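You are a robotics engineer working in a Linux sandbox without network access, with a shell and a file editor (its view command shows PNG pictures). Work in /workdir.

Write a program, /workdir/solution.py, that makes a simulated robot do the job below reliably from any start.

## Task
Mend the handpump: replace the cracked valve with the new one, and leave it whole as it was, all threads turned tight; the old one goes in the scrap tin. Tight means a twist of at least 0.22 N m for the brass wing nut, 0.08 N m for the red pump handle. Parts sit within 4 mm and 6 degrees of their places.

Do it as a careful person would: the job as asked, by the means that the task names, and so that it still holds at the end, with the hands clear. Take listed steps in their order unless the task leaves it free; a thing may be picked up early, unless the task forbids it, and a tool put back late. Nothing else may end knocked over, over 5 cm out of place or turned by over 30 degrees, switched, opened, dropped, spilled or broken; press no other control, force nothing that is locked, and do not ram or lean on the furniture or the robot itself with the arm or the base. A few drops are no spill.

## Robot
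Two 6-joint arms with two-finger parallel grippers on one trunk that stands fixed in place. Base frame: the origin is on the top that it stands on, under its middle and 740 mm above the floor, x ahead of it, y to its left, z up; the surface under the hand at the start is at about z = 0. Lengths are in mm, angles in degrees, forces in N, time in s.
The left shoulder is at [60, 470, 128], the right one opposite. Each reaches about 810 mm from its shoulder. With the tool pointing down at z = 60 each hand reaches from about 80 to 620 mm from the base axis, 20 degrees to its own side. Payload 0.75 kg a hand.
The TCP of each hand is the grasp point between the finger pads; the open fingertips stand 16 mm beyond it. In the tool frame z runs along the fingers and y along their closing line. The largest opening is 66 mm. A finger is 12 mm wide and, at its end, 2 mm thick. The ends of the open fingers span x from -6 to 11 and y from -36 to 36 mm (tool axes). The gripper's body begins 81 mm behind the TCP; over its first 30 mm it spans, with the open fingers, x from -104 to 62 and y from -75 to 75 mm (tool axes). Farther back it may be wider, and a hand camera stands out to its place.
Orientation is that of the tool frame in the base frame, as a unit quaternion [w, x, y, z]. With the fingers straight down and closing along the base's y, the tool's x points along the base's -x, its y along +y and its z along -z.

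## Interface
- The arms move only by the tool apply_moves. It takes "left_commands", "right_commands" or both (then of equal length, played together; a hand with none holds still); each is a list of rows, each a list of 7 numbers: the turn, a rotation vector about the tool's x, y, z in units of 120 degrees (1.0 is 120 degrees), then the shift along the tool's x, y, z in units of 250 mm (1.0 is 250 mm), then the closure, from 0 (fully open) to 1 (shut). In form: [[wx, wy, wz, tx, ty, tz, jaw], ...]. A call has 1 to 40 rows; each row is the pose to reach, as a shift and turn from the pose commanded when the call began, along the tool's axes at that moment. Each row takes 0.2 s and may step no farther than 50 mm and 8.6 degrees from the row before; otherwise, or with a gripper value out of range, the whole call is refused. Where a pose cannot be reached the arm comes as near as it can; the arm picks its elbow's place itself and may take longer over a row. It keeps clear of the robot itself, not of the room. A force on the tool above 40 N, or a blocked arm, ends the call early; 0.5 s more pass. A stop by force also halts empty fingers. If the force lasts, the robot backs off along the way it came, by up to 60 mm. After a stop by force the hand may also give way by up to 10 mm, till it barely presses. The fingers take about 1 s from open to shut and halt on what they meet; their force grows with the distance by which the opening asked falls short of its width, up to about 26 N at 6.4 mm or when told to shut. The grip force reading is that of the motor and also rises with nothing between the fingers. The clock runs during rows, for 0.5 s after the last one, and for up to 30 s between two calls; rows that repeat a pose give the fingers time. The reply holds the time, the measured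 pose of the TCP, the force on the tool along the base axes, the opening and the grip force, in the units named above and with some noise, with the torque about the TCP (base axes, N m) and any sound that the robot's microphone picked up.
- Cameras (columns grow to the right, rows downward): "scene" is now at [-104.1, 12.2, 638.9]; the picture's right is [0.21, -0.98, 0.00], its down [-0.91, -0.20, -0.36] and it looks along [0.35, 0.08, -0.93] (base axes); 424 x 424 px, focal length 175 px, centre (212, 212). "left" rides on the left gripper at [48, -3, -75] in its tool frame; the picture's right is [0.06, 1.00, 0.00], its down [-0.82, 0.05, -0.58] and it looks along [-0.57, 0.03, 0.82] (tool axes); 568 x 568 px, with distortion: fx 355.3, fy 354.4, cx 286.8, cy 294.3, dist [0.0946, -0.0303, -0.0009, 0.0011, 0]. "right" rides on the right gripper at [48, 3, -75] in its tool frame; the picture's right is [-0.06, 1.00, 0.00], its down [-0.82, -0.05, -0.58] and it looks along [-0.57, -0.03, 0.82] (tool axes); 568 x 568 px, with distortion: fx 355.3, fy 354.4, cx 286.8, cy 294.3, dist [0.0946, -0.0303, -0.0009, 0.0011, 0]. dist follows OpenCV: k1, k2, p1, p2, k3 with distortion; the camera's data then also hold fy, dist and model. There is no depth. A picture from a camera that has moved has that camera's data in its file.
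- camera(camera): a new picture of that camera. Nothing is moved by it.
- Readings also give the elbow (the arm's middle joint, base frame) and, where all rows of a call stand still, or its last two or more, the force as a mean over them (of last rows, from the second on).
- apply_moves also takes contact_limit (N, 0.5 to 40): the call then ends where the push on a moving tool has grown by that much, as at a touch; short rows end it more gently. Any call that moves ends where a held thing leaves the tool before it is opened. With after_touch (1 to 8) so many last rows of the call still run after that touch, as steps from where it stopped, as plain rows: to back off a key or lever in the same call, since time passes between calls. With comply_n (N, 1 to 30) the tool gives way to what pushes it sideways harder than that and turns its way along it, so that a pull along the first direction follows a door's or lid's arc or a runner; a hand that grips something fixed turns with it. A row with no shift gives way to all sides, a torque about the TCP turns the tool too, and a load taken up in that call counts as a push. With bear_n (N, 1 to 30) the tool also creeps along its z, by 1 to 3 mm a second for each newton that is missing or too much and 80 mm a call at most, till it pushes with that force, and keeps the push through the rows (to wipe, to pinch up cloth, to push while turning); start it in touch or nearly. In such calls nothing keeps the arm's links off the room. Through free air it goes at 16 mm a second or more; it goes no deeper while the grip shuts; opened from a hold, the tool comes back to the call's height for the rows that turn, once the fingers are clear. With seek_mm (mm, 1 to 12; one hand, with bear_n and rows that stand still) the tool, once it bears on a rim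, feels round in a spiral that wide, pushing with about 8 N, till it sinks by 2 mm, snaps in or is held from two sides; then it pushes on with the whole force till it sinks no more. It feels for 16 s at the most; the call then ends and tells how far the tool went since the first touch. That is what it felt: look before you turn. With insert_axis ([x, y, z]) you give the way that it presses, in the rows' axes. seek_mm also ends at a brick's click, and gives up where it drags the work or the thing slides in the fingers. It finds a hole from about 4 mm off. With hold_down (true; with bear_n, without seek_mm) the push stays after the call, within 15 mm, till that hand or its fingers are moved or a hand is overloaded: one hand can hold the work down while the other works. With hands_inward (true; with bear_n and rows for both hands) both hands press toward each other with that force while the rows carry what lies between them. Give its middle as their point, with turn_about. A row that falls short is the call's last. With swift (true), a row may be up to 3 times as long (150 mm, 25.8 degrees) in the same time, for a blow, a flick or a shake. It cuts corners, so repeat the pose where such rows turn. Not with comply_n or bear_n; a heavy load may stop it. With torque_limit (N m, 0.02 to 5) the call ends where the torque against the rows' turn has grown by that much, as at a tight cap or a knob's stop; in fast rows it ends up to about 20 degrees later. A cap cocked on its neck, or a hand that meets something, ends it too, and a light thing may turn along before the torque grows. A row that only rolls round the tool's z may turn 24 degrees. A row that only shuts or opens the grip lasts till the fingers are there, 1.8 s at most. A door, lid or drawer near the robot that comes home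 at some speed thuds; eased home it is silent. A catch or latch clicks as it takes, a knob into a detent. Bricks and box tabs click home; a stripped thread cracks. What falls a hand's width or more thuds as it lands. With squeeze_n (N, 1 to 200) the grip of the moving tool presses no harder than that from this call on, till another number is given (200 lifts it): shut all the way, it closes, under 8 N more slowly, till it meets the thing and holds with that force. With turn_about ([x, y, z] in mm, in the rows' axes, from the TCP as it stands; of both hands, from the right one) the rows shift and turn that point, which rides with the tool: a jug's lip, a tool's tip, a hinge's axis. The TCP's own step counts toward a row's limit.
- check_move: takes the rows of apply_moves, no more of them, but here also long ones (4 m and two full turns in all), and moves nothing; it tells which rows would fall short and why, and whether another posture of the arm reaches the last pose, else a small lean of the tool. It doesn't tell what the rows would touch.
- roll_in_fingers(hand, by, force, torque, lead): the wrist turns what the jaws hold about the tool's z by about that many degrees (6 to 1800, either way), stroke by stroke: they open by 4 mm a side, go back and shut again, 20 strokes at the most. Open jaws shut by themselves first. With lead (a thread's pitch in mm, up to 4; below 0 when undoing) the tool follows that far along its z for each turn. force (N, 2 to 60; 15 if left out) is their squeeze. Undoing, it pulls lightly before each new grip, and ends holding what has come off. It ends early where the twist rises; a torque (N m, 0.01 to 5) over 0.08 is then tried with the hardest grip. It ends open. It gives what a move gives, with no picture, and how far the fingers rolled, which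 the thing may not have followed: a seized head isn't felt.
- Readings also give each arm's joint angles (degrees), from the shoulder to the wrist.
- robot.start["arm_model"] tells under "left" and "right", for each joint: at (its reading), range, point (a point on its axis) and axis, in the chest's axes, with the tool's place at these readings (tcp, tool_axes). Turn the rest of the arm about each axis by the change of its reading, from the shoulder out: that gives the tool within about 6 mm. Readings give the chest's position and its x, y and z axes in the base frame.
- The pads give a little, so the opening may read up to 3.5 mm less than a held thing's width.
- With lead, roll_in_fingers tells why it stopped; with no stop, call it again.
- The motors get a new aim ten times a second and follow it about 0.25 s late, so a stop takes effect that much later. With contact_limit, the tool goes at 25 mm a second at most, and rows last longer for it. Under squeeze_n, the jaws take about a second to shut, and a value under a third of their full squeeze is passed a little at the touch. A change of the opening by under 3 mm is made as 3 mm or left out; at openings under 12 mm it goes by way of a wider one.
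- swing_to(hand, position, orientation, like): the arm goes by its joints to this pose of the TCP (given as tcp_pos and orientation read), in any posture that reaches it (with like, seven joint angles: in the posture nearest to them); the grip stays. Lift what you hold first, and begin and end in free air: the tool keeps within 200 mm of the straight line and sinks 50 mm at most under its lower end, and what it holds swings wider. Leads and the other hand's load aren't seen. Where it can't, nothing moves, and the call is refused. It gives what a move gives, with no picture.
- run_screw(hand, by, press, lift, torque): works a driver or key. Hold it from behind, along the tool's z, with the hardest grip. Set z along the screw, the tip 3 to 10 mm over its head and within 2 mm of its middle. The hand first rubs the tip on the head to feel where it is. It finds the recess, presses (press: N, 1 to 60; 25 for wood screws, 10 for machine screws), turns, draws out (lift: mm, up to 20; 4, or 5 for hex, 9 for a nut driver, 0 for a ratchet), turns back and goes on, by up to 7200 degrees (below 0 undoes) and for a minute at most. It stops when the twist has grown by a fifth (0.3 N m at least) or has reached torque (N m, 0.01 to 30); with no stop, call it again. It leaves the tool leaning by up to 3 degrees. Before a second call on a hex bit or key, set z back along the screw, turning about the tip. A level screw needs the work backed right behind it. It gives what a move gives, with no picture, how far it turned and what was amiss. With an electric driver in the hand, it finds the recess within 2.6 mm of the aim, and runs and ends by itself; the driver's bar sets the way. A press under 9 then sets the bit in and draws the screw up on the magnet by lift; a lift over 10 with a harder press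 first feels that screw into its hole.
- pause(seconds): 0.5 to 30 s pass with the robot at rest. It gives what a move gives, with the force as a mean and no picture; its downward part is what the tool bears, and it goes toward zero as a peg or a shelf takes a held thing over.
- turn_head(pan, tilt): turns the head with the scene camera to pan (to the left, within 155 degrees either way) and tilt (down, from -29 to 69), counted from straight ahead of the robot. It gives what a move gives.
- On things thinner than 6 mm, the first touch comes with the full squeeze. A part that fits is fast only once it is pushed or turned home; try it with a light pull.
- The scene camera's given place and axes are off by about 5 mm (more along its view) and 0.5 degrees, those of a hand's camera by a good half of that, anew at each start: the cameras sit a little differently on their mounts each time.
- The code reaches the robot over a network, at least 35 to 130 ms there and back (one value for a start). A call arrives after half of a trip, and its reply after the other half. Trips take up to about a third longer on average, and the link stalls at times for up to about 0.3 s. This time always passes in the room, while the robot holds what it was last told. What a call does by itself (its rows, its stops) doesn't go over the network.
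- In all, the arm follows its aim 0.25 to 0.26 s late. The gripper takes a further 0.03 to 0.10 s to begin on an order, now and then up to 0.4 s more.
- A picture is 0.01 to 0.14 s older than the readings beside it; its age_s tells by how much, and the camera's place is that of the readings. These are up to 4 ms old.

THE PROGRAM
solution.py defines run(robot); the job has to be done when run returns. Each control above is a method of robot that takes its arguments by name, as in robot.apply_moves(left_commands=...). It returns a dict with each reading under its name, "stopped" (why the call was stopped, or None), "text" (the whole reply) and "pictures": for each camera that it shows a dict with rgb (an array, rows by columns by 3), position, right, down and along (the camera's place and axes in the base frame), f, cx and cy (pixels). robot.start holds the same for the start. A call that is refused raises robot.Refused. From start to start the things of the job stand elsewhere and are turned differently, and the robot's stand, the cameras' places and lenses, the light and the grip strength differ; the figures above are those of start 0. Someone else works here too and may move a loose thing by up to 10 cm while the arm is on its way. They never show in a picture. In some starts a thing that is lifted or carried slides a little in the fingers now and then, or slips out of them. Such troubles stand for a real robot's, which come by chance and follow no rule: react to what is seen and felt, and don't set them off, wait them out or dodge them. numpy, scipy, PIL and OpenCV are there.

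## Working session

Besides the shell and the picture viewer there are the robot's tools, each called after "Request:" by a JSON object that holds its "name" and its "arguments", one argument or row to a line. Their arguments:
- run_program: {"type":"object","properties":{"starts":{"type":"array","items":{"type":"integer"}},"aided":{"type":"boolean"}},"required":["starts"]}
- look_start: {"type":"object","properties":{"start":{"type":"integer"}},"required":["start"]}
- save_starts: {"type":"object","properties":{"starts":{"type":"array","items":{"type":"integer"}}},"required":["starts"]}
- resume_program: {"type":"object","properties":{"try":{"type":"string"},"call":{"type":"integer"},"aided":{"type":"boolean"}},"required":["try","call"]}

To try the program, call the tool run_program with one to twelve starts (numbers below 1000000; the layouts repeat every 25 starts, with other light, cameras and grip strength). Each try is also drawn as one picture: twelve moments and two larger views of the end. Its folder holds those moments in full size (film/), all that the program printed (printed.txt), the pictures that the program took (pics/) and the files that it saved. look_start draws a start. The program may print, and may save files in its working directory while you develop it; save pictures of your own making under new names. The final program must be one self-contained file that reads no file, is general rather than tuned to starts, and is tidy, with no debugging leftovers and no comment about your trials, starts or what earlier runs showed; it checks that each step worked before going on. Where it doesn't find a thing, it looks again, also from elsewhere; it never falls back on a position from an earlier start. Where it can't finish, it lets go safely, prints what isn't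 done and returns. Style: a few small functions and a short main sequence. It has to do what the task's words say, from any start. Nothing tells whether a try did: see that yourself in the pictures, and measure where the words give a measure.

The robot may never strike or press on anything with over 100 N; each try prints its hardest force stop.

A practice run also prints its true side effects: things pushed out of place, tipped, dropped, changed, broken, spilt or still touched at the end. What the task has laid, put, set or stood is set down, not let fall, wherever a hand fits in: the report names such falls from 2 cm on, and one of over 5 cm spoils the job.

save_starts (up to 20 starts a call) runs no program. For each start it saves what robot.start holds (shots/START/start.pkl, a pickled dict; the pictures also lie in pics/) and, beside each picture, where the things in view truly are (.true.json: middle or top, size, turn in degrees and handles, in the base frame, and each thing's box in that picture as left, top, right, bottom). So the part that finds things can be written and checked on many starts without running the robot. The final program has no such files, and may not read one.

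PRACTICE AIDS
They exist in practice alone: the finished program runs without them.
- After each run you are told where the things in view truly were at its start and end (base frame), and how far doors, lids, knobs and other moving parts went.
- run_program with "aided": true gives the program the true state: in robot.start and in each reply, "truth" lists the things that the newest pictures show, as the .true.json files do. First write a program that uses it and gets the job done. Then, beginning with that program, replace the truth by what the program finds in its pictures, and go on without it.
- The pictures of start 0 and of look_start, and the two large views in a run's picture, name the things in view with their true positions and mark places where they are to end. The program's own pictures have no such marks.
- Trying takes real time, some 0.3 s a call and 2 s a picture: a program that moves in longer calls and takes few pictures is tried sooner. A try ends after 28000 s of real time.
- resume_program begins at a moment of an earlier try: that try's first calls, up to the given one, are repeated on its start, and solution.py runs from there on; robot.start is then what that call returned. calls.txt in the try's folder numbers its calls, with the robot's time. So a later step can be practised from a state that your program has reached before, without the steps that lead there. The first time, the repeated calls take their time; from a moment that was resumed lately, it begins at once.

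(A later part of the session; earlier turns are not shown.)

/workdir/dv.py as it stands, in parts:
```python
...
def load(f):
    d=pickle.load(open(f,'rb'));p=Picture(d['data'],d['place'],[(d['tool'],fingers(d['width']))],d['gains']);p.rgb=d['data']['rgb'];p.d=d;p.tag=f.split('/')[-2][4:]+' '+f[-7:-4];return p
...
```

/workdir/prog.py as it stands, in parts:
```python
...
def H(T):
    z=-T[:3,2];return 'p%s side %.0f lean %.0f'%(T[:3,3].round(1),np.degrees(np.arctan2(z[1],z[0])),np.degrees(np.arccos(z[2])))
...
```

Request:
{"name": "run_program", "arguments": {
  "starts": [0,3,13,17,5,23,4],
  "aided": true
}}

```text
start 0: the program ran to its end; ended at 1134 s after 866 calls; force stops 2, the hardest at 47 N; side effects: none; picture: runs/032_start0/film.png
truly, at the start (base frame, mm): new valve middle [65.0, 251.0, 11.0], turned -73.0 degrees; pump barrel middle [105.0, 80.0, 85.0], turned -90.0 degrees; pump head plate middle [130.0, 80.0, 141.0], turned -90.0 degrees; brass wing nut middle [130.0, 140.0, 158.0], turned -90.0 degrees; brass wing nut middle [130.0, 20.0, 158.0], turned -90.0 degrees; red pump handle middle [130.0, 80.0, 215.0], turned -90.0 degrees; cis scrap top [20.0, -144.0, 4.0], turned -77.0 degrees; leaflet middle [411.0, 381.0, 133.0], turned -81.0 degrees; press ring middle [280.0, -160.0, 18.0], turned -98.0 degrees
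truly, at the end (base frame, mm): new valve middle [65.0, 251.0, 11.0], turned -73.0 degrees; pump barrel middle [107.0, 80.0, 85.0], turned -91.0 degrees; pump piston middle [130.0, 80.0, 130.0], turned -90.0 degrees; pump head plate middle [129.0, 80.0, 141.0], turned -90.0 degrees; brass wing nut middle [130.0, 140.0, 159.0], turned -46.0 degrees; brass wing nut middle [130.0, 20.0, 159.0], turned -62.0 degrees; red pump handle middle [130.0, 80.0, 215.0], turned -90.0 degrees; cis scrap top [20.0, -144.0, 4.0], turned -77.0 degrees; leaflet middle [411.0, 381.0, 133.0], turned -81.0 degrees; press ring middle [280.0, -160.0, 18.0], turned -98.0 degrees
t 1134.0

start 3: the program ran to its end; ended at 931 s after 718 calls; force stops 0; side effects: none; picture: runs/032_start3/film.png
truly, at the start (base frame, mm): new valve middle [39.0, 303.0, 11.0], turned 21.0 degrees; pump barrel middle [105.0, 80.0, 85.0], turned -90.0 degrees; pump piston middle [130.0, 80.0, 130.0], turned -90.0 degrees; pump head plate middle [130.0, 80.0, 141.0], turned -90.0 degrees; brass wing nut middle [130.0, 140.0, 158.0], turned -90.0 degrees; brass wing nut middle [130.0, 20.0, 158.0], turned -90.0 degrees; red pump handle middle [130.0, 80.0, 215.0], turned -90.0 degrees; cis scrap top [113.0, -212.0, 4.0], turned -92.0 degrees; leaflet middle [433.0, 263.0, 133.0], turned -91.0 degrees; press ring middle [280.0, -160.0, 18.0], turned -98.0 degrees; scrap tin middle [113.0, -212.0, 15.0], turned -92.0 degrees
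truly, at the end (base frame, mm): new valve middle [39.0, 303.0, 11.0], turned 21.0 degrees; pump barrel middle [105.0, 80.0, 85.0], turned -90.0 degrees; pump piston middle [130.0, 80.0, 130.0], turned -90.0 degrees; pump head plate middle [130.0, 80.0, 141.0], turned -90.0 degrees; brass wing nut middle [130.0, 140.0, 159.0], turned -37.0 degrees; brass wing nut middle [130.0, 20.0, 159.0], turned -62.0 degrees; red pump handle middle [130.0, 80.0, 215.0], turned -90.0 degrees; cis scrap top [113.0, -212.0, 4.0], turned -92.0 degrees; press ring middle [280.0, -160.0, 18.0], turned -98.0 degrees; leaflet middle [433.0, 263.0, 133.0], turned -91.0 degrees; scrap tin middle [113.0, -212.0, 15.0], turned -92.0 degrees
t 931.1

start 13: the program ran to its end; ended at 1160 s after 855 calls; force stops 0; side effects: none; picture: runs/032_start13/film.png
truly, at the start (base frame, mm): new valve middle [35.0, 109.0, 11.0], turned 136.0 degrees; pump barrel middle [105.0, 80.0, 85.0], turned -90.0 degrees; pump piston middle [130.0, 80.0, 130.0], turned -90.0 degrees; pump head plate middle [130.0, 80.0, 141.0], turned -90.0 degrees; brass wing nut middle [130.0, 140.0, 158.0], turned -90.0 degrees; brass wing nut middle [130.0, 20.0, 158.0], turned -90.0 degrees; red pump handle middle [130.0, 80.0, 215.0], turned -90.0 degrees; cis scrap top [35.0, -218.0, 4.0], turned -80.0 degrees; leaflet middle [378.0, 382.0, 133.0], turned -79.0 degrees; press ring middle [280.0, -160.0, 18.0], turned -98.0 degrees
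truly, at the end (base frame, mm): new valve middle [35.0, 109.0, 11.0], turned 136.0 degrees; pump barrel middle [105.0, 80.0, 85.0], turned -90.0 degrees; pump piston middle [130.0, 80.0, 130.0], turned -91.0 degrees; pump head plate middle [130.0, 80.0, 141.0], turned -90.0 degrees; brass wing nut middle [130.0, 140.0, 159.0], turned -48.0 degrees; brass wing nut middle [130.0, 20.0, 159.0], turned -62.0 degrees; red pump handle middle [130.0, 80.0, 215.0], turned -91.0 degrees; cis scrap top [35.0, -218.0, 4.0], turned -80.0 degrees; leaflet middle [378.0, 382.0, 133.0], turned -79.0 degrees; press ring middle [280.0, -160.0, 18.0], turned -98.0 degrees; scrap tin middle [35.0, -218.0, 15.0], turned -80.0 degrees
t 1159.5

start 17: the program ran to its end; ended at 1310 s after 1022 calls; force stops 0; side effects: none; picture: runs/032_start17/film.png
truly, at the start (base frame, mm): new valve middle [85.0, 270.0, 11.0], turned 32.0 degrees; pump barrel middle [105.0, 80.0, 85.0], turned -90.0 degrees; pump piston middle [130.0, 80.0, 130.0], turned -90.0 degrees; pump head plate middle [130.0, 80.0, 141.0], turned -90.0 degrees; brass wing nut middle [130.0, 140.0, 158.0], turned -90.0 degrees; brass wing nut middle [130.0, 20.0, 158.0], turned -90.0 degrees; red pump handle middle [130.0, 80.0, 215.0], turned -90.0 degrees; cis scrap top [9.0, -186.0, 4.0], turned -72.0 degrees; leaflet middle [304.0, 339.0, 133.0], turned -98.0 degrees; press ring middle [280.0, -160.0, 18.0], turned -98.0 degrees
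truly, at the end (base frame, mm): new valve middle [85.0, 270.0, 11.0], turned 32.0 degrees; pump barrel middle [105.0, 80.0, 85.0], turned -90.0 degrees; pump piston middle [130.0, 80.0, 130.0], turned -90.0 degrees; pump head plate middle [129.0, 81.0, 141.0], turned -90.0 degrees; brass wing nut middle [130.0, 140.0, 159.0], turned -48.0 degrees; brass wing nut middle [130.0, 20.0, 159.0], turned -61.0 degrees; red pump handle middle [130.0, 80.0, 215.0], turned -90.0 degrees; cis scrap top [9.0, -186.0, 4.0], turned -72.0 degrees; leaflet middle [304.0, 339.0, 133.0], turned -98.0 degrees; press ring middle [280.0, -160.0, 18.0], turned -98.0 degrees
t 1310.2

start 5: the program ran to its end; ended at 877 s after 630 calls; force stops 0; side effects: none; picture: runs/032_start5/film.png
truly, at the start (base frame, mm): new valve middle [7.0, 229.0, 11.0], turned -55.0 degrees; pump barrel middle [105.0, 80.0, 85.0], turned -90.0 degrees; pump piston middle [130.0, 80.0, 130.0], turned -90.0 degrees; pump head plate middle [130.0, 80.0, 141.0], turned -90.0 degrees; brass wing nut middle [130.0, 140.0, 158.0], turned -90.0 degrees; brass wing nut middle [130.0, 20.0, 158.0], turned -90.0 degrees; red pump handle middle [130.0, 80.0, 215.0], turned -90.0 degrees; cis scrap top [49.0, -147.0, 4.0], turned -77.0 degrees; leaflet middle [302.0, 281.0, 133.0], turned -92.0 degrees; press ring middle [280.0, -160.0, 18.0], turned -98.0 degrees
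truly, at the end (base frame, mm): new valve middle [7.0, 229.0, 11.0], turned -55.0 degrees; pump barrel middle [105.0, 80.0, 85.0], turned -90.0 degrees; pump piston middle [402.0, -299.0, 80.0], turned -66.0 degrees; pump head plate middle [402.0, -299.0, 30.0], turned -90.0 degrees; brass wing nut middle [98.0, 214.0, 12.0], turned -120.0 degrees; brass wing nut middle [431.0, -167.0, 12.0], turned 175.0 degrees; red pump handle middle [402.0, -299.0, 164.0], turned -66.0 degrees; cis scrap top [49.0, -147.0, 4.0], turned -77.0 degrees; leaflet middle [302.0, 281.0, 133.0], turned -92.0 degrees; press ring middle [280.0, -160.0, 18.0], turned -98.0 degrees
t 877.0

start 23: the program ran to its end; ended at 386 s after 278 calls; force stops 0; side effects: none; picture: runs/032_start23/film.png
truly, at the start (base frame, mm): pump barrel middle [105.0, 80.0, 85.0], turned -90.0 degrees; pump head plate middle [130.0, 80.0, 141.0], turned -90.0 degrees; leaflet middle [384.0, 265.0, 133.0], turned -100.0 degrees; scrap tin middle [141.0, -258.0, 15.0], turned -66.0 degrees; press ring middle [280.0, -160.0, 18.0], turned -98.0 degrees
truly, at the end (base frame, mm): new valve middle [7.0, 181.0, 11.0], turned -92.0 degrees; pump barrel middle [105.0, 80.0, 85.0], turned -90.0 degrees; pump piston middle [130.0, 80.0, 130.0], turned -90.0 degrees; pump head plate middle [130.0, 80.0, 141.0], turned -90.0 degrees; brass wing nut middle [131.0, 213.0, 12.0], turned -129.0 degrees; brass wing nut middle [130.0, 20.0, 158.0], turned -90.0 degrees; red pump handle middle [130.0, 80.0, 215.0], turned -90.0 degrees; cis scrap top [141.0, -258.0, 4.0], turned -66.0 degrees; leaflet middle [384.0, 265.0, 133.0], turned -100.0 degrees; scrap tin middle [141.0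, -258.0, 15.0], turned -66.0 degrees; press ring middle [280.0, -160.0, 18.0], turned -98.0 degrees
<run_path>.Slipped: the left wing nut slipped from the left hand
t 386.2

start 4: the program ran to its end; ended at 978 s after 656 calls; force stops 0; side effects: none; picture: runs/032_start4/film.png
truly, at the start (base frame, mm): new valve middle [234.0, 86.0, 11.0], turned -13.0 degrees; pump barrel middle [105.0, 80.0, 85.0], turned -90.0 degrees; pump head plate middle [130.0, 80.0, 141.0], turned -90.0 degrees; brass wing nut middle [130.0, 140.0, 158.0], turned -90.0 degrees; brass wing nut middle [130.0, 20.0, 158.0], turned -90.0 degrees; red pump handle middle [130.0, 80.0, 215.0], turned -90.0 degrees; cis scrap top [32.0, -209.0, 4.0], turned -79.0 degrees; leaflet middle [424.0, 366.0, 133.0], turned -84.0 degrees; press ring middle [280.0, -160.0, 18.0], turned -98.0 degrees
truly, at the end (base frame, mm): new valve middle [234.0, 86.0, 11.0], turned -13.0 degrees; pump barrel middle [105.0, 80.0, 85.0], turned -90.0 degrees; pump piston middle [131.0, 79.0, 131.0], turned -103.0 degrees; pump head plate middle [130.0, 80.0, 141.0], turned -91.0 degrees; brass wing nut middle [130.0, 140.0, 158.0], turned -90.0 degrees; brass wing nut middle [357.0, -281.0, 8.0], turned -87.0 degrees; red pump handle middle [130.0, 79.0, 215.0], turned -103.0 degrees; cis scrap top [32.0, -209.0, 4.0], turned -79.0 degrees; leaflet middle [424.0, 366.0, 133.0], turned -84.0 degrees; press ring middle [280.0, -160.0, 18.0], turned -98.0 degrees; scrap tin middle [32.0, -209.0, 15.0], turned -79.0 degrees
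t 977.8
```

```bash
cd /workdir; python3 st.py 32 0 t0 zz | cut -c1-200 | grep -v CHECKP; ./lg 32 0 "force on|TROUBLE" 200
```

```text
91 l gap1.1 seen89 T-90/147 side2 w38.8  ->s95 M-0.09 w38.8
115 r gap-0.0 seen91 T-90/147 side7 w38.8 STOP(tq s6 M-0.33 T-89/147) 8,28,29,29,33,35,38,37,29,26,-8,7,15,12,14,6,6,5,4,0,1,-9,-7, ->s-30 M-0.11 w33.6
146 r gap1.0 seen91 T-90/147 side7 w38.5 STOP(tq s6 M-0.29 T-90/147) 25,27,32,26,34,35,36,41, ->s-5 M0.38 w38.8
176 l gap1.2 seen-178 T2/147 side2 w16.8  ->s95 M-0.01 w16.8
204 r gap0.1 seen89 T-90/147 side5 w38.8 STOP( (right hand): the for s-54 M-0.24 T-85/147)  ->s-54 M-0.24 w5.9
226 r gap0.4 seen111 T-70/147 side-69 w3.1 STOP(tq s-75 M0.05 T-72/147) 13,19,19,21,24,25,27,26,28, ->s-87 M0.28 w3.5
247 r gap0.8 seen103 T-72/147 side8 w38.8 STOP(tq s6 M-0.25 T-74/147) -12,20,22,24,26,15,15,9,8,9,-6,-10,-17, ->s-14 M0.09 w27.3
271 r gap0.4 seen139 T-40/147 side-34 w16.8  ->s-80 M0.15 w16.8
290 r gap0.3 seen100 T-73/147 side8 w38.5 STOP(tq s4 M-0.27 T-77/147) -11,26,22,21,-19,2,3,-1,1,-7,-10,-10,-12,-18, ->s-17 M0.03 w19.2
313 r gap0.4 seen143 T-37/147 side-31 w16.8  ->s-80 M0.02 w16.8
332 r gap0.3 seen107 T-71/147 side-73 w2.8  ->s-84 M0.26 w3.1
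348 r gap0.4 seen109 T-70/147 side-71 w2.8 STOP(tq s-79 M0.07 T-74/147) 22,24,22,25,26,27,28, ->s-88 M0.28 w3.1
375 r gap0.1 seen136 T-43/147 side-44 w2.8 STOP(tq s-81 M0.09 T-76/147) 10,23,27,31,26, ->s-86 M0.26 w3.1
395 r gap1.5 seen95 T-81/147 side8 w38.8 STOP(tq s7 M-0.35 T-84/147) -5,29,34,34, ->s2 M0.25 w38.8
421 l gap1.7 seen-87 T94/148 side2 w38.8  ->s95 M0.01 w38.8
445 r gap1.2 seen93 T-86/147 side8 w38.8 STOP(tq s4 M-0.32 T-86/147) 27,37,33,27,36,35,3,12,17,18,17,18,14,14,13,10,21,14,9,6, ->s-27 M0.06 w33.6
474 r gap1.3 seen88 T-90/147 side4 w38.8 STOP(tq s-1 M-0.27 T-90/147) -18,42,44, ->s-4 M0.23 w38.8
499 l gap1.7 seen6 T-173/148 side6 w16.8  ->s95 M-0.01 w17.1
524 r gap0.7 seen90 T-90/147 side6 w38.8 STOP(tq s0 M-0.1 T-90/147) 32,36,42, ->s-3 M0.39 w38.8
548 l gap2.2 seen94 T-85/148 side4 w38.8  ->s95 M-0.04 w38.8
572 r gap-0.1 seen90 T-90/147 side6 w38.8 STOP(tq s3 M-0.33 T-90/147) -15,34,33,37,40, ->s-3 M0.25 w38.8
599 l gap2.3 seen-173 T7/148 side7 w16.8  ->s95 M0.07 w17.1
624 r gap-1.3 seen92 T-90/147 side8 w38.5 STOP( (right hand): the for s-50 M-0.29 T-81/147)  ->s-50 M-0.29 w17.5
640 r gap0.4 seen126 T-56/147 side-54 w3.1 STOP(tq s-81 M0.18 T-75/147) 21,26,26,28,28,28, ->s-88 M0.28 w3.1
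664 r gap0.6 seen-79 T-74/147 side8 w38.5 STOP(tq s6 M-0.28 T-76/147) 12,23,17,11,0,7,-6,-8,-11,-9,-8,-6,-8,STOP((right hand): the held s-13 M-0.01 T-33/147)  ->s-13 M-0.01 w15.7
687 r gap0.2 seen-33 T-33/147 side-26 w16.8  ->s-80 M0.13 w16.8
709 r gap0.5 seen-73 T-73/147 side-73 w2.8 STOP(tq s-79 M0.03 T-74/147) 10,22,18,22,24,29,32, ->s-87 M0.32 w3.1
732 r gap0.2 seen-44 T-46/147 side-44 w3.1 STOP(tq s-79 M0.06 T-75/147) 10,18,21,24,24,32,28, ->s-87 M0.28 w3.1
754 r gap1.4 seen-84 T-81/147 side8 w38.8 STOP(tq s6 M-0.33 T-85/147) 10,23,30,34,28,34,34,34,27,32,-1,10,10,12,12,9,11,10,7,12,4,0,-1,-8, ->s-31 M-0.05 w33.6
787 r gap1.4 seen-87 T-90/147 side8 w38.5 STOP(tq s7 M-0.33 T-90/147) 32,29,29,31,29,32,40,42, ->s-4 M0.39 w38.8
816 l gap2.7 seen-90 T92/149 side2 w38.8  ->s95 M-0.05 w38.8
840 r gap1.6 seen-89 T-90/147 side8 w38.8 STOP(tq s7 M-0.38 T-88/147) -7,26,31,32,31,42,43, ->s-3 M0.39 w38.8
868 l gap2.3 seen3 T-174/149 side95 w38.8  ->s2 M0.1 w38.8
880 l gap1.9 seen-87 T93/149 side95 w16.8  ->s2 M0.14 w16.8
892 l gap1.7 seen-178 T1/148 side95 w38.8  ->s2 M0.14 w38.8
904 l gap1.4 seen100 T-81/148 side95 w16.8  ->s2 M0.1 w16.8
916 l gap1.2 seen5 T-171/148 side95 w38.8  ->s1 M0.09 w38.8
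939 l gap0.8 seen-86 T95/148 side95 w16.8  ->s1 M0.1 w16.8
961 l gap0.5 seen-176 T6/147 side95 w38.8  ->s2 M0.37 w38.8
983 l gap0.3 seen97 T-84/147 side95 w16.8 STOP(tq s73 M-0.18 T-84/147) 23,14,40,41, ->s68 M0.21 w16.1
1011 r gap1.1 seen-91 T-90/147 side5 w38.8 STOP(tq s2 M-0.29 T-90/147) 22,30,30,36,37,42, ->s-5 M0.31 w38.8
1043.3 c778 STEP breakaway
1056 l gap0.9 seen93 T-85/147 side3 w38.8 -35,-34,-36,-35,-33,-32,-31,-29,-27,-23,-21,-24,-18,-18,-16,-13,-10,-12,-11,-7,-8,-8,-9,-4,-10,-8,-12,-6,-8, ->s47 M-0.08 w38.8
1100 r gap0.2 seen-90 T-90/147 side-80 w16.4 -7,-3,-8,4,-2,-9,-11,-13,-19,-29,-32,-35,-34,-34,-34,-33,-28,-28,-26,-23,-23,-22,-18,-18,-20,-19,-12,-14,-9, ->s-36 M-0.09 w16.1
211.8 c166 STOP  30 (right hand): the force on the tool passed its limit at 47 N  p[-3.5 -43.2 169.3] side -54 lean 50 F[0.5, 7.8, -0.2] M[0.12, -0.06, -0.24] w5.9/26.0 T[nut [0, -60, 158] yaw -85.0 t
631.8 c480 STOP  31 (right hand): the force on the tool passed its limit at 40 N  p[-7.9 -48.1 168.1] side -50 lean 51 F[-2.2, 8.8, -1.4] M[0.06, -0.09, -0.29] w17.5/13.9 T[nut [0, -60, 158] yaw -81.0
```

```bash
cd /workdir; python3 st.py 32 17 t0 zz | cut -c1-200 | grep -v CHECKP
```

```text
88 r gap0.3 seen90 T-90/147 side-80 w16.6  ->s8 M-0.12 w15.9
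112 l gap0.3 seen91 T-90/147 side95 w16.8 STOP(tq s64 M0.01 T-90/147) 24,41,68, ->s62 M0.41 w16.1
138 r gap0.5 seen163 T-16/147 side-16 w16.8  ->s8 M-0.08 w16.8
148 r gap1.0 seen-170 T9/147 side-79 w38.9  ->s8 M-0.11 w38.9
169 l gap0.2 seen91 T-90/147 side95 w16.8 STOP(tq s65 M-0.08 T-90/147) 17,42,68, ->s62 M0.57 w16.3
198 r gap1.0 seen-84 T96/148 side-80 w16.8  ->s8 M-0.07 w16.8
220 l gap0.4 seen91 T-90/147 side95 w16.8 STOP(tq s66 M-0.08 T-90/147) 15,22,46,64, ->s62 M0.55 w16.1
249 r gap2.2 seen4 T-177/148 side4 w16.8  ->s8 M-0.05 w16.8
259 r gap1.5 seen10 T-173/148 side-80 w38.9  ->s8 M-0.08 w38.9
284 l gap0.3 seen91 T-90/147 side95 w16.8 STOP(tq s68 M-0.18 T-90/147) 23,27,39,68, ->s63 M0.47 w16.1
311 r gap1.1 seen96 T-85/148 side-80 w16.8  ->s8 M-0.08 w15.9
336 l gap0.3 seen91 T-90/147 side95 w16.8 STOP(tq s67 M-0.14 T-90/147) 1,31,49, ->s64 M0.43 w15.9
361 r gap2.6 seen168 T-12/148 side-12 w16.8  ->s8 M-0.1 w16.8
371 r gap1.5 seen-172 T8/148 side-80 w38.9  ->s8 M-0.03 w38.9
393 l gap0.4 seen91 T-90/147 side95 w16.8 STOP(tq s66 M-0.17 T-90/147) 23,34,64, ->s63 M0.53 w16.1
420 r gap2.3 seen-84 T96/149 side-80 w16.8  ->s8 M-0.06 w16.8
443 l gap0.3 seen91 T-90/147 side95 w16.8 STOP(tq s65 M-0.02 T-90/147) 38,42, ->s63 M0.57 w16.1
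470 r gap1.8 seen2 T-178/149 side3 w16.8  ->s8 M-0.04 w16.8
479 r gap2.8 seen9 T-173/149 side-80 w38.9  ->s8 M-0.02 w38.9
501 l gap0.3 seen91 T-90/147 side95 w16.8 STOP(tq s65 M0.0 T-90/147) 31,38,65, ->s62 M0.6 w16.3
528 r gap2.6 seen96 T-84/149 side-80 w16.8  ->s9 M-0.02 w16.6
551 l gap0.4 seen91 T-90/147 side95 w16.8 STOP(tq s64 M0.12 T-90/147) 43,73, ->s62 M0.74 w16.3
576 r gap2.4 seen180 T1/150 side-0 w16.8  ->s9 M-0.09 w16.8
586 r gap3.1 seen-170 T9/150 side-79 w38.9  ->s8 M-0.01 w38.9
609 l gap0.3 seen91 T-90/147 side95 w16.8 STOP(tq s65 M-0.06 T-90/147) 26,48,71, ->s62 M0.67 w16.3
635 r gap3.4 seen-82 T97/150 side-80 w16.8  ->s8 M-0.02 w16.8
657 l gap0.4 seen91 T-90/147 side95 w16.8 STOP(tq s65 M-0.05 T-90/147) 19,52,77, ->s62 M0.61 w16.3
685 r gap3.1 seen2 T-177/150 side3 w16.8  ->s8 M-0.09 w16.8
695 r gap3.9 seen7 T-172/150 side-80 w38.9  ->s8 M-0.01 w38.9
716 l gap0.3 seen91 T-90/147 side95 w16.8 STOP(tq s66 M-0.07 T-90/147) 26,28,55, ->s63 M0.54 w16.1
744 r gap3.3 seen104 T-77/151 side-70 w16.6  ->s-80 M0.08 w16.6
759 r gap3.5 seen94 T-87/150 side8 w38.6  ->s-83 M0.05 w38.9
777 r gap4.8 seen11 T-169/150 side8 w16.8  ->s-83 M0.04 w15.4
789 r gap3.6 seen-58 T118/150 side-52 w16.6  ->s-81 M0.09 w16.6
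804 r gap3.7 seen-91 T88/150 side6 w38.6 STOP( (right hand): the hel s-82 M-0.07 T-11/150)  ->s-82 M-0.07 w26.5
819 r gap4.1 seen170 T-11/150 side-4 w16.8  ->s-81 M0.05 w16.1
831 r gap3.7 seen83 T-99/149 side-2 w38.4  ->s-80 M0.06 w38.4
842 r gap3.3 seen3 T-179/149 side8 w16.8  ->s-81 M0.05 w15.9
855 r gap3.0 seen-99 T79/149 side-3 w38.6  ->s-80 M0.01 w38.4
869 r gap2.8 seen-177 T2/148 side8 w16.8  ->s-81 M0.08 w15.9
880 r gap2.5 seen80 T-100/148 side-4 w38.6  ->s-80 M0.06 w38.6
891 r gap2.3 seen3 T-177/148 side8 w16.8  ->s-81 M0.04 w15.6
904 r gap1.7 seen-102 T79/147 side-6 w38.6  ->s-81 M0.03 w38.9
914 r gap0.8 seen-175 T6/147 side8 w16.8  ->s-81 M0.03 w15.6
937 r gap0.4 seen121 T-60/147 side-59 w3.0 STOP(tq s-79 M0.09 T-76/147) 24,25,24,25,31,33, ->s-86 M0.33 w3.2
957 r gap1.2 seen96 T-81/147 side8 w38.9 STOP(tq s5 M-0.32 T-86/147) 6,24,23,30,35,37,38,22,29,29,-12,3,0,2,3,3,-2,-1,-9,-10,-8,-21, ->s-29 M-0.11 w16.1
985 r gap0.5 seen130 T-51/147 side-50 w3.0 STOP(tq s-82 M0.13 T-77/147) 26,29,25,31, ->s-87 M0.31 w3.0
1009 r gap0.5 seen139 T-43/147 side-41 w3.0 STOP(tq s-79 M0.08 T-76/147) 13,22,27,26,26,30,31, ->s-87 M0.31 w3.0
1031 r gap1.5 seen95 T-82/147 side8 w38.9 STOP(tq s5 M-0.29 T-86/147) 16,18,22,31,34,34,32,35,30,23,24,16,19,-2,2,5,2,2,0,-5,-10,-21,-21,-24,STOP((right hand): the held s-32 M-0.01 T-51/147)  ->s-32 M
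1062 r gap0.5 seen130 T-51/147 side-50 w3.0 STOP(tq s-79 M0.11 T-75/147) 20,22,25,26,26,27,29, ->s-87 M0.29 w3.0
1091 r gap0.5 seen134 T-47/147 side-45 w3.0 STOP(tq s-82 M0.07 T-77/147) 12,25,26,25,26, ->s-88 M0.26 w3.0
1111 r gap1.2 seen96 T-83/147 side9 w38.9 STOP(tq s5 M-0.35 T-87/147) 9,22,31,32,34,32,34,41,28,29,-7,12,8,10,6,11,9,3,2,-6,-6,-13,-25, ->s-30 M-0.28 w32.7
1140 r gap0.6 seen126 T-54/147 side-53 w3.0  ->s-83 M0.25 w3.0
1160 r gap0.4 seen134 T-46/147 side-46 w2.8  ->s-83 M0.27 w3.0
1175 r gap0.9 seen100 T-78/147 side8 w38.9 STOP(tq s6 M-0.25 T-81/147) 2,34,37, ->s3 M0.3 w38.9
1199 l gap0.3 seen91 T-90/147 side95 w16.8 STOP(tq s64 M0.02 T-90/147) 19,63, ->s63 M0.53 w16.1
1222.2 c931 STEP breakaway
1238 r gap0.6 seen96 T-84/147 side-80 w16.8 -8,-10,-8,-6,-3,-5,-2,3,-7,-6,-12,-20,-26,-32,-35,-33,-25,-29,-31,-25,-25,-18,-25,-19,-17,-16,-15,-13,-11, ->s-36 M-0.11 w15.9
1281 l gap1.2 seen88 T-90/147 side2 w38.9 -36,-33,-34,-38,-32,-33,-32,-30,-29,-26,-20,-24,-23,-18,-18,-19,-10,-15,-12,-11,-9,-6,-10,-12,-9,-7,-12,-12,-10, ->s45 M-0.1 w38.9
```

```bash
cd /workdir; awk '$1>992 && $1<1010' runs/032_start17/log.txt | sed -E 's/ +/ /g; s/TRUE//' | cut -c1-210; cat > t_h.py <<'E'
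from pl import *
import sys
P_=pickle.load(open('runs/032_start17/paths.pk','rb'))
for p in P_:
    if int(sys.argv[1])<=p[1]<=int(sys.argv[2]): print(p[0][0],p[1],'w',p[2],len(p[3]),H(p[3][0]),'->',H(p[3][-1]),'| at',H(p[4]),'q',p[5].round(),p[6],str(p[-1])[:30])
E
python3 t_h.py 745 760 | sed -E 's/ +/ /g'
```

```text
 992.5 c737 tighten 0.00 0.01 p[ -3.8 -53.3 176.7] side -83 lean 70 F[0.7, 9.6, 1.2] M[0.23, 0.0, 0.26] w3.2/32.3 [nut [0, -60, 158] yaw -77.0 tilt 0 z [147.0, 170.0]]
 993.2 c738 tighten -1.50 -1.58 p[ -3.7 -53.2 176.7] side -84 lean 70 F[1.6, 7.5, 0.2] M[0.07, -0.05, 0.29] w3.2/33.0 [nut [0, -60, 158] yaw -79.0 tilt 0 z [147.0, 170.0]]
 994.0 c739 tighten -3.00 -3.15 p[ -3.4 -53.1 176.8] side -86 lean 70 F[1.9, 9.0, 1.4] M[0.18, -0.02, 0.25] w3.0/33.1 [nut [0, -60, 158] yaw -80.0 tilt 0 z [147.0, 170.0]]
 994.8 c740 tighten -4.50 -4.05 p[ -3.4 -53.1 176.8] side -87 lean 70 F[1.6, 6.8, 1.8] M[-0.04, -0.04, 0.31] w3.0/32.9 [nut [0, -60, 158] yaw -81.0 tilt 0 z [147.0, 170.0]]
 994.8 c740 turned p[ -3.4 -53.1 176.8] side -87 lean 70 F[1.6, 6.8, 1.8] M[-0.04, -0.04, 0.31] w3.0/32.9
 999.5 c743 PIC 106 right
 999.5 c743 see right wing nut 0.79 [ 0.11 0.05 12.46 0.35 0.98 -0.61] ([ -1. -59.7 146.4] yaw 105.8 tilt 0.1) [nut [0, -60, 159] yaw -72.0 tilt 0 z [147.0, 170.0]]
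 999.5 c743 gap -0.33
1002.8 c745 PIC 107 right
1002.8 c745 see right wing nut 0.77 [-0.12 0.09 31.92 0.09 0.21 0.91] ([ -0.2 -60. 147.3] yaw 137.7 tilt 0.1) [nut [0, -60, 159] yaw -43.0 tilt 0 z [147.0, 170.0]]
1002.8 c745 gap 0.72
1005.0 c747 PIC 108 right
1005.0 c747 see right wing nut 0.78 [-0.04 0.04 1.12 0.19 -0.05 -0.55] ([ -0.1 -59.8 146.7] yaw 138.8 tilt 0.1) [nut [0, -60, 159] yaw -43.0 tilt 0 z [147.0, 170.0]]
1005.0 c747 gap 0.51
1009.6 c751 grip right wing nut 2 [-0.2 -0.05 -0.33 -0.94 -0.67 0.22] p[ -5.6 -55.5 175.8] side -41 lean 70 F[-0.5, -7.1, 2.3] M[-0.09, 0.03, -0.13] w3.0/33.3 [nut [0, -60, 159] yaw -43.0 tilt 0 z [147.0, 170.0
r 746 w 51.8 6 p[ 10.3 -77.4 180.5] side -69 lean 48 -> p[ 10.7 -67.9 174.4] side -36 lean 48 | at p[ 12.8 -65.5 173.1] side -38 lean 48 q [ 63. 19. 87. 51. 71. -92.] [-2.4, -2.3, -0.8] None
r 748 w 51.8 4 p[ 10.4 -64.8 174.6] side -39 lean 53 -> p[ 3. -62.7 179.1] side -41 lean 70 | at p[ 4.8 -60.5 176.4] side -42 lean 69 q [ 60. 20. 98. 77. 71. -110.] [-0.9, 0.2, 1.4] None
r 749 w 51.8 1 p[ 3. -62.7 179.1] side -41 lean 70 -> p[ 3. -62.7 179.1] side -41 lean 70 | at p[ 2.9 -62.4 178.7] side -42 lean 70 q [ 60. 20. 99. 77. 71. -110.] [0.8, 2.5, -0.2] None
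r 750 w 51.8 1 p[ -4. -56.5 175.7] side -41 lean 70 -> p[ -4. -56.5 175.7] side -41 lean 70 | at p[ -4. -55.6 176.5] side -41 lean 70 q [ 61. 21. 98. 78. 71. -110.] [-1.2, -3.0, -0.7] None
r 752 w 3.0 22 p[ -5.4 -55.3 175.8] side -42 lean 70 -> p[ -1. -52.9 175.7] side -84 lean 70 | at p[ -3.6 -53.6 176.2] side -79 lean 70 q [ 72. 6. 121. 115. 30. -125.] [0.3, 2.3, -2.4] stopped in row 22 (right hand)
r 753 w 3.0 1 p[ -3.6 -53.6 176.2] side -79 lean 70 -> p[ -3.6 -53.6 176.2] side -79 lean 70 | at p[ -3.6 -53.6 176.2] side -79 lean 70 q [ 72. 6. 121. 114. 30. -124.] [1.3, 13.3, -1.3] None
r 754 w 3.0 1 p[ -3.4 -53.5 176.2] side -80 lean 70 -> p[ -3.4 -53.5 176.2] side -80 lean 70 | at p[ -3.8 -53.5 176.3] side -80 lean 70 q [ 73. 5. 121. 117. 28. -126.] [1.6, 13.4, -1.0] None
r 755 w 3.2 1 p[ -3.2 -53.4 176.2] side -82 lean 70 -> p[ -3.2 -53.4 176.2] side -82 lean 70 | at p[ -4. -53.6 176.3] side -82 lean 70 q [ 73. 5. 122. 120. 27. -128.] [2.0, 14.1, -2.0] None
r 756 w 3.2 1 p[ -3.1 -53.3 176.2] side -83 lean 70 -> p[ -3.1 -53.3 176.2] side -83 lean 70 | at p[ -3.8 -53.6 176.3] side -83 lean 70 q [ 74. 5. 122. 123. 26. -130.] [1.6, 12.9, 0.0] None
r 757 w 3.0 1 p[ -2.9 -53.2 176.2] side -85 lean 70 -> p[ -2.9 -53.2 176.2] side -85 lean 70 | at p[ -3.6 -53.5 176.3] side -85 lean 70 q [ 75. 4. 122. 127. 25. -133.] [1.6, 12.8, 0.5] None
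r 758 w 3.0 1 p[ -2.7 -53.1 176.2] side -86 lean 70 -> p[ -2.7 -53.1 176.2] side -86 lean 70 | at p[ -3.4 -53.5 176.3] side -86 lean 70 q [ 76. 4. 123. 132. 23. -137.] [3.3, 13.4, -0.9] None
r 759 w 3.0 1 p[ -2.5 -53.1 176.2] side -88 lean 70 -> p[ -2.5 -53.1 176.2] side -88 lean 70 | at p[ -3.3 -53.5 176.4] side -87 lean 70 q [ 76. 4. 123. 136. 22. -140.] [3.1, 21.2, 0.6] None
```

```bash
cd /workdir; python3 st.py 32 3 t0 zz | cut -c1-170 | grep -v CHECKP | grep " r gap" | grep "STOP\|w[23]\.[0-9] " | head -24; python3 st.py 32 13 t0 zz | cut -c1-170 | grep -v CHECKP | tail -16
```

```text
107 r gap1.1 seen90 T-90/147 side5 w38.6 STOP(tq s1 M-0.1 T-90/147) 1,39,51, ->s-2 M0.27 w38.6
152 r gap-0.2 seen90 T-90/147 side7 w38.6 STOP(tq s6 M-0.31 T-89/147) 4,35,33,38,41, ->s-1 M0.28 w38.9
200 r gap0.3 seen90 T-90/147 side6 w38.6 STOP(tq s5 M-0.4 T-89/147) 3,35,41,43, ->s1 M0.26 w38.9
248 r gap1.1 seen89 T-90/147 side5 w38.9 STOP(tq s-2 M-0.35 T-90/147) 38,45, ->s-6 M0.45 w38.9
294 r gap1.2 seen89 T-90/147 side5 w38.6 STOP(tq s4 M-0.31 T-89/147) -9,38,36,45, ->s0 M0.29 w38.9
341 r gap1.1 seen92 T-90/147 side8 w38.4 STOP(tq s7 M-0.34 T-89/147) 1,39,38, ->s4 M0.25 w38.9
387 r gap1.1 seen90 T-90/147 side6 w38.6 STOP(tq s5 M-0.34 T-90/147) -9,37,39,45, ->s1 M0.26 w38.9
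432 r gap1.0 seen89 T-90/147 side5 w38.6 STOP(tq s4 M-0.37 T-89/147) -22,29,39,39, ->s-0 M0.26 w38.9
479 r gap0.9 seen90 T-90/147 side6 w38.6 STOP(tq s5 M-0.35 T-89/147) 26,29,34,40,48, ->s-2 M0.39 w38.6
527 r gap1.1 seen92 T-90/147 side7 w38.4 STOP(tq s6 M-0.3 T-90/147) -22,39,38, ->s4 M-0.04 w38.9
572 r gap1.0 seen90 T-90/147 side6 w38.6 STOP(tq s5 M-0.31 T-89/147) 31,31,44,42, ->s-0 M0.38 w38.9
618 r gap1.1 seen90 T-90/147 side6 w38.6 STOP(tq s2 M-0.24 T-90/147) 26,36,41, ->s-2 M0.35 w38.9
829 r gap0.1 seen90 T-90/147 side6 w38.9 STOP(tq s4 M-0.34 T-89/147) -3,42,44, ->s2 M0.12 w38.9
832 r gap2.2 seen-57 T122/149 side-51 w16.7  ->s-80 M0.06 w16.7
843 r gap1.9 seen-88 T92/149 side8 w38.6  ->s-81 M0.06 w39.0
855 r gap1.8 seen-175 T6/148 side8 w16.9  ->s-81 M0.02 w16.9
870 r gap1.5 seen96 T-82/148 side7 w39.0  ->s-81 M0.05 w39.0
882 r gap1.2 seen10 T-170/148 side8 w16.9  ->s-81 M0.07 w15.8
905 r gap1.0 seen-57 T124/148 side-57 w2.9  ->s-84 M0.07 w2.9
920 r gap0.6 seen-84 T97/148 side7 w38.8  ->s-81 M0.05 w38.8
938 r gap0.4 seen-171 T10/147 side8 w16.9  ->s-82 M0.02 w15.8
961 r gap0.5 seen121 T-60/147 side-59 w2.9 STOP(tq s-77 M0.03 T-74/147) -6,6,11,13,16,18,24,20, ->s-86 M0.2 w3.0
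988 r gap0.3 seen104 T-77/147 side-76 w2.9 STOP(tq s-82 M0.08 T-78/147) 21,27,27,31,31, ->s-87 M0.31 w3.2
1003 r gap0.2 seen97 T-82/147 side8 w38.8 STOP(tq s7 M-0.32 T-83/147) 10,30,29,34,38,6,12,15,15,14,17,10,13,10,2,3,-1,-1,4, ->s-22 M0.04 w33.2
1028 r gap0.1 seen95 T-85/147 side8 w39.0 STOP(tq s4 M-0.34 T-85/147) 24,33,37,37, ->s-1 M0.31 w38.8
1054 l gap0.2 seen90 T-90/147 side95 w16.7 STOP(tq s65 M-0.05 T-90/147) 34,60, ->s63 M0.61 w16.1
1070.0 c765 STEP breakaway
1086 r gap0.3 seen94 T-87/147 side-80 w16.7 -10,-7,-5,-9,1,5,1,0,-6,-16,-19,-27,-33,-38,-36,-32,-33,-31,-26,-27,-21,-22,-19,-13,-14,-14,-12,-12,-8, ->s-36 M-0.08 w16.0
1129 l gap1.3 seen90 T-90/147 side2 w39.0 -37,-34,-40,-34,-34,-30,-30,-31,-28,-29,-24,-24,-21,-18,-19,-14,-17,-14,-11,-11,-10,-9,-9,-13,-9,-11,-10,-11,-12, ->s46 M-0.12 w
```

```bash
cd /workdir; for s in 10 2 1 4 23; do echo "== $s"; python3 st.py 31 $s 11 zz D | grep -E "STOP\(tq" | sed -E 's/STOP\(tq [^)]*\)//; s/seen[-0-9]+ //' | awk '{printf "%s %s %s %s %s %s ", $1,$2,$3,$4,$5,$6; n=split($7,a,","); for(i=2;i<n;i+=(n>16?3:1)) printf "%s,", a[i]; print " " a[n-1], $8, $9, $10}' | cut -c1-190 | tail -7; done
```

```text
== 10
2327 r gap0.4 T-132/147 side-42 w38.8 37:-133,33:-133,33:-134,19:-134,6:-134,-17:-133, -24:-133   
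2357 r gap1.0 T-97/147 side-7 w38.8 27:-117,21:-119,31:-120,32:-122,28:-123,33:-125,37:-126,44:-128,32:-129,31:-130,43:-131,38:-132,45:-132,49:-133, 49:-133 ->s-49 M0.06 w38.8
2389 r gap0.2 T-133/147 side-42 w38.8 38:-133,33:-134,27:-135,17:-135,-6:-135,-9:-134, -23:-134   
2419 r gap0.3 T-134/147 side-43 w38.8 45:-134,27:-135,24:-135,11:-135,-14:-135,-21:-134, -27:-134 ->s-  
2448 r gap0.3 T-133/147 side-41 w38.8 36:-133,47:-134,38:-135,26:-135,-23:-135,-4:-135, -11:-135   
2482 r gap0.3 T-134/147 side-43 w38.8 46:-134,43:-135,51:-135, 51:-135 ->s-49 M0.07 w38.8
2505 l gap0.3 T-89/147 side92 w16.8 21:-89,29:-93,31:-97,36:-101,43:-105,42:-109,44:-114, 44:-114   
== 2
1952 r gap0.2 T-167/147 side9 w16.8 23:136,24:135,26:134,25:133,29:132,24:130,29:129,33:128,34:126,30:125,38:124,36:122,34:121, 34:121 ->s-84 M0.34 w16.0
1986 r gap-0.1 T121/147 side-58 w16.8 21:122,15:122,12:122,-4:122,12:122,22:121, 20:120 ->s-85 M0.2 w15.6
2026 r gap-0.4 T120/147 side-61 w16.8 20:121,13:121,9:121,11:121,22:120, 37:119 ->s-86 M0.37 w15.8
2050 r gap0.2 T119/147 side-60 w16.8 20:119,17:119,12:119,3:119,9:119,28:118, 28:118 ->s-85 M0.28 w15.8
2124 r gap0.1 T164/147 side-16 w16.8 22:162,19:159,28:154,32:149,37:146,46:141,54:137, 54:137 ->s-70 M0.38 w
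2164 l gap0.3 T-89/147 side90 w16.8 17:-89,34:-92,39:-96,34:-100,45:-104,47:-109, 50:-112 ->s41 M0.25 w16.
== 1
2038 r gap1.1 T-79/147 side8 w38.7 27:-122,28:-126,44:-130,41:-134,34:-135,23:-136, 18:-136   
2084 r gap1.2 T-105/147 side-14 w38.9 15:-111,14:-115,26:-119,32:-124,33:-127,34:-130, 35:-132   
2133 r gap0.3 T-135/147 side-43 w38.7 36:-135,41:-135,47:-136,45:-136,49:-137, 49:-137 ->s-52 M0.12 w38.7
2155 r gap0.2 T-137/147 side-46 w38.7 40:-137,40:-138,35:-139,23:-139,3:-139,-9:-139, -13:-138   
2186 r gap-0.5 T-137/147 side-45 w38.7 38:-138,44:-138,47:-138,52:-138, 52:-138 ->s-54 M0.1 w38.7
2211 l gap0.3 T-89/147 side93 w16.8 27:-92,32:-95,36:-100,42:-104,47:-108, 51:-112 ->s41 M0.28 w16.1
== 4
2589 l gap0.1 T70/147 side69 w16.8 28:65,37:62,38:58,39:53,40:49,39:45,35:40,31:35,33:31, 33:31   
2717 r gap0.5 T149/147 side-30 w16.8 38:149,42:148,64:148, 64:148 ->s-60 M0.26 w16.1
2743 l gap0.1 T70/147 side70 w16.8 24:70,35:66,30:62,32:58,38:54,41:49,36:45,41:40,35:36, 35:36   
2873 r gap0.4 T148/147 side-32 w16.8 21:148,36:148,60:147, 60:147 ->s-61 M0.45 w16.1
2900 l gap0.0 T70/147 side71 w16.8 34:61,37:58,45:55,43:50,41:45,42:41,36:37,39:32,33:27, 33:27   
3027 r gap0.3 T147/147 side-34 w16.8 33:147,37:147,47:147,63:146, 63:146 ->s-61 M0.37 w16.1
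3055 l gap-0.1 T70/147 side71 w16.8 33:69,31:65,40:61,41:57,41:53,44:48,46:44,45:39, 50:38 ->s12 M0.31 
== 23
2357 r gap0.2 T-167/147 side8 w16.8 18:179,23:175,30:171,37:166,36:163,47:159, 53:156 ->s-55 M0.48 w16.4
2399 l gap0.1 T4/148 side94 w38.8 18:-67,25:-71,27:-74,30:-79,24:-83,34:-87, 36:-88 ->s-3 M0.36 w38.8
2436 l gap0.1 T-88/147 side92 w16.8 14:-89,27:-93,41:-97,43:-102,43:-105, 49:-108 ->s45 M0.37 w16.0
```

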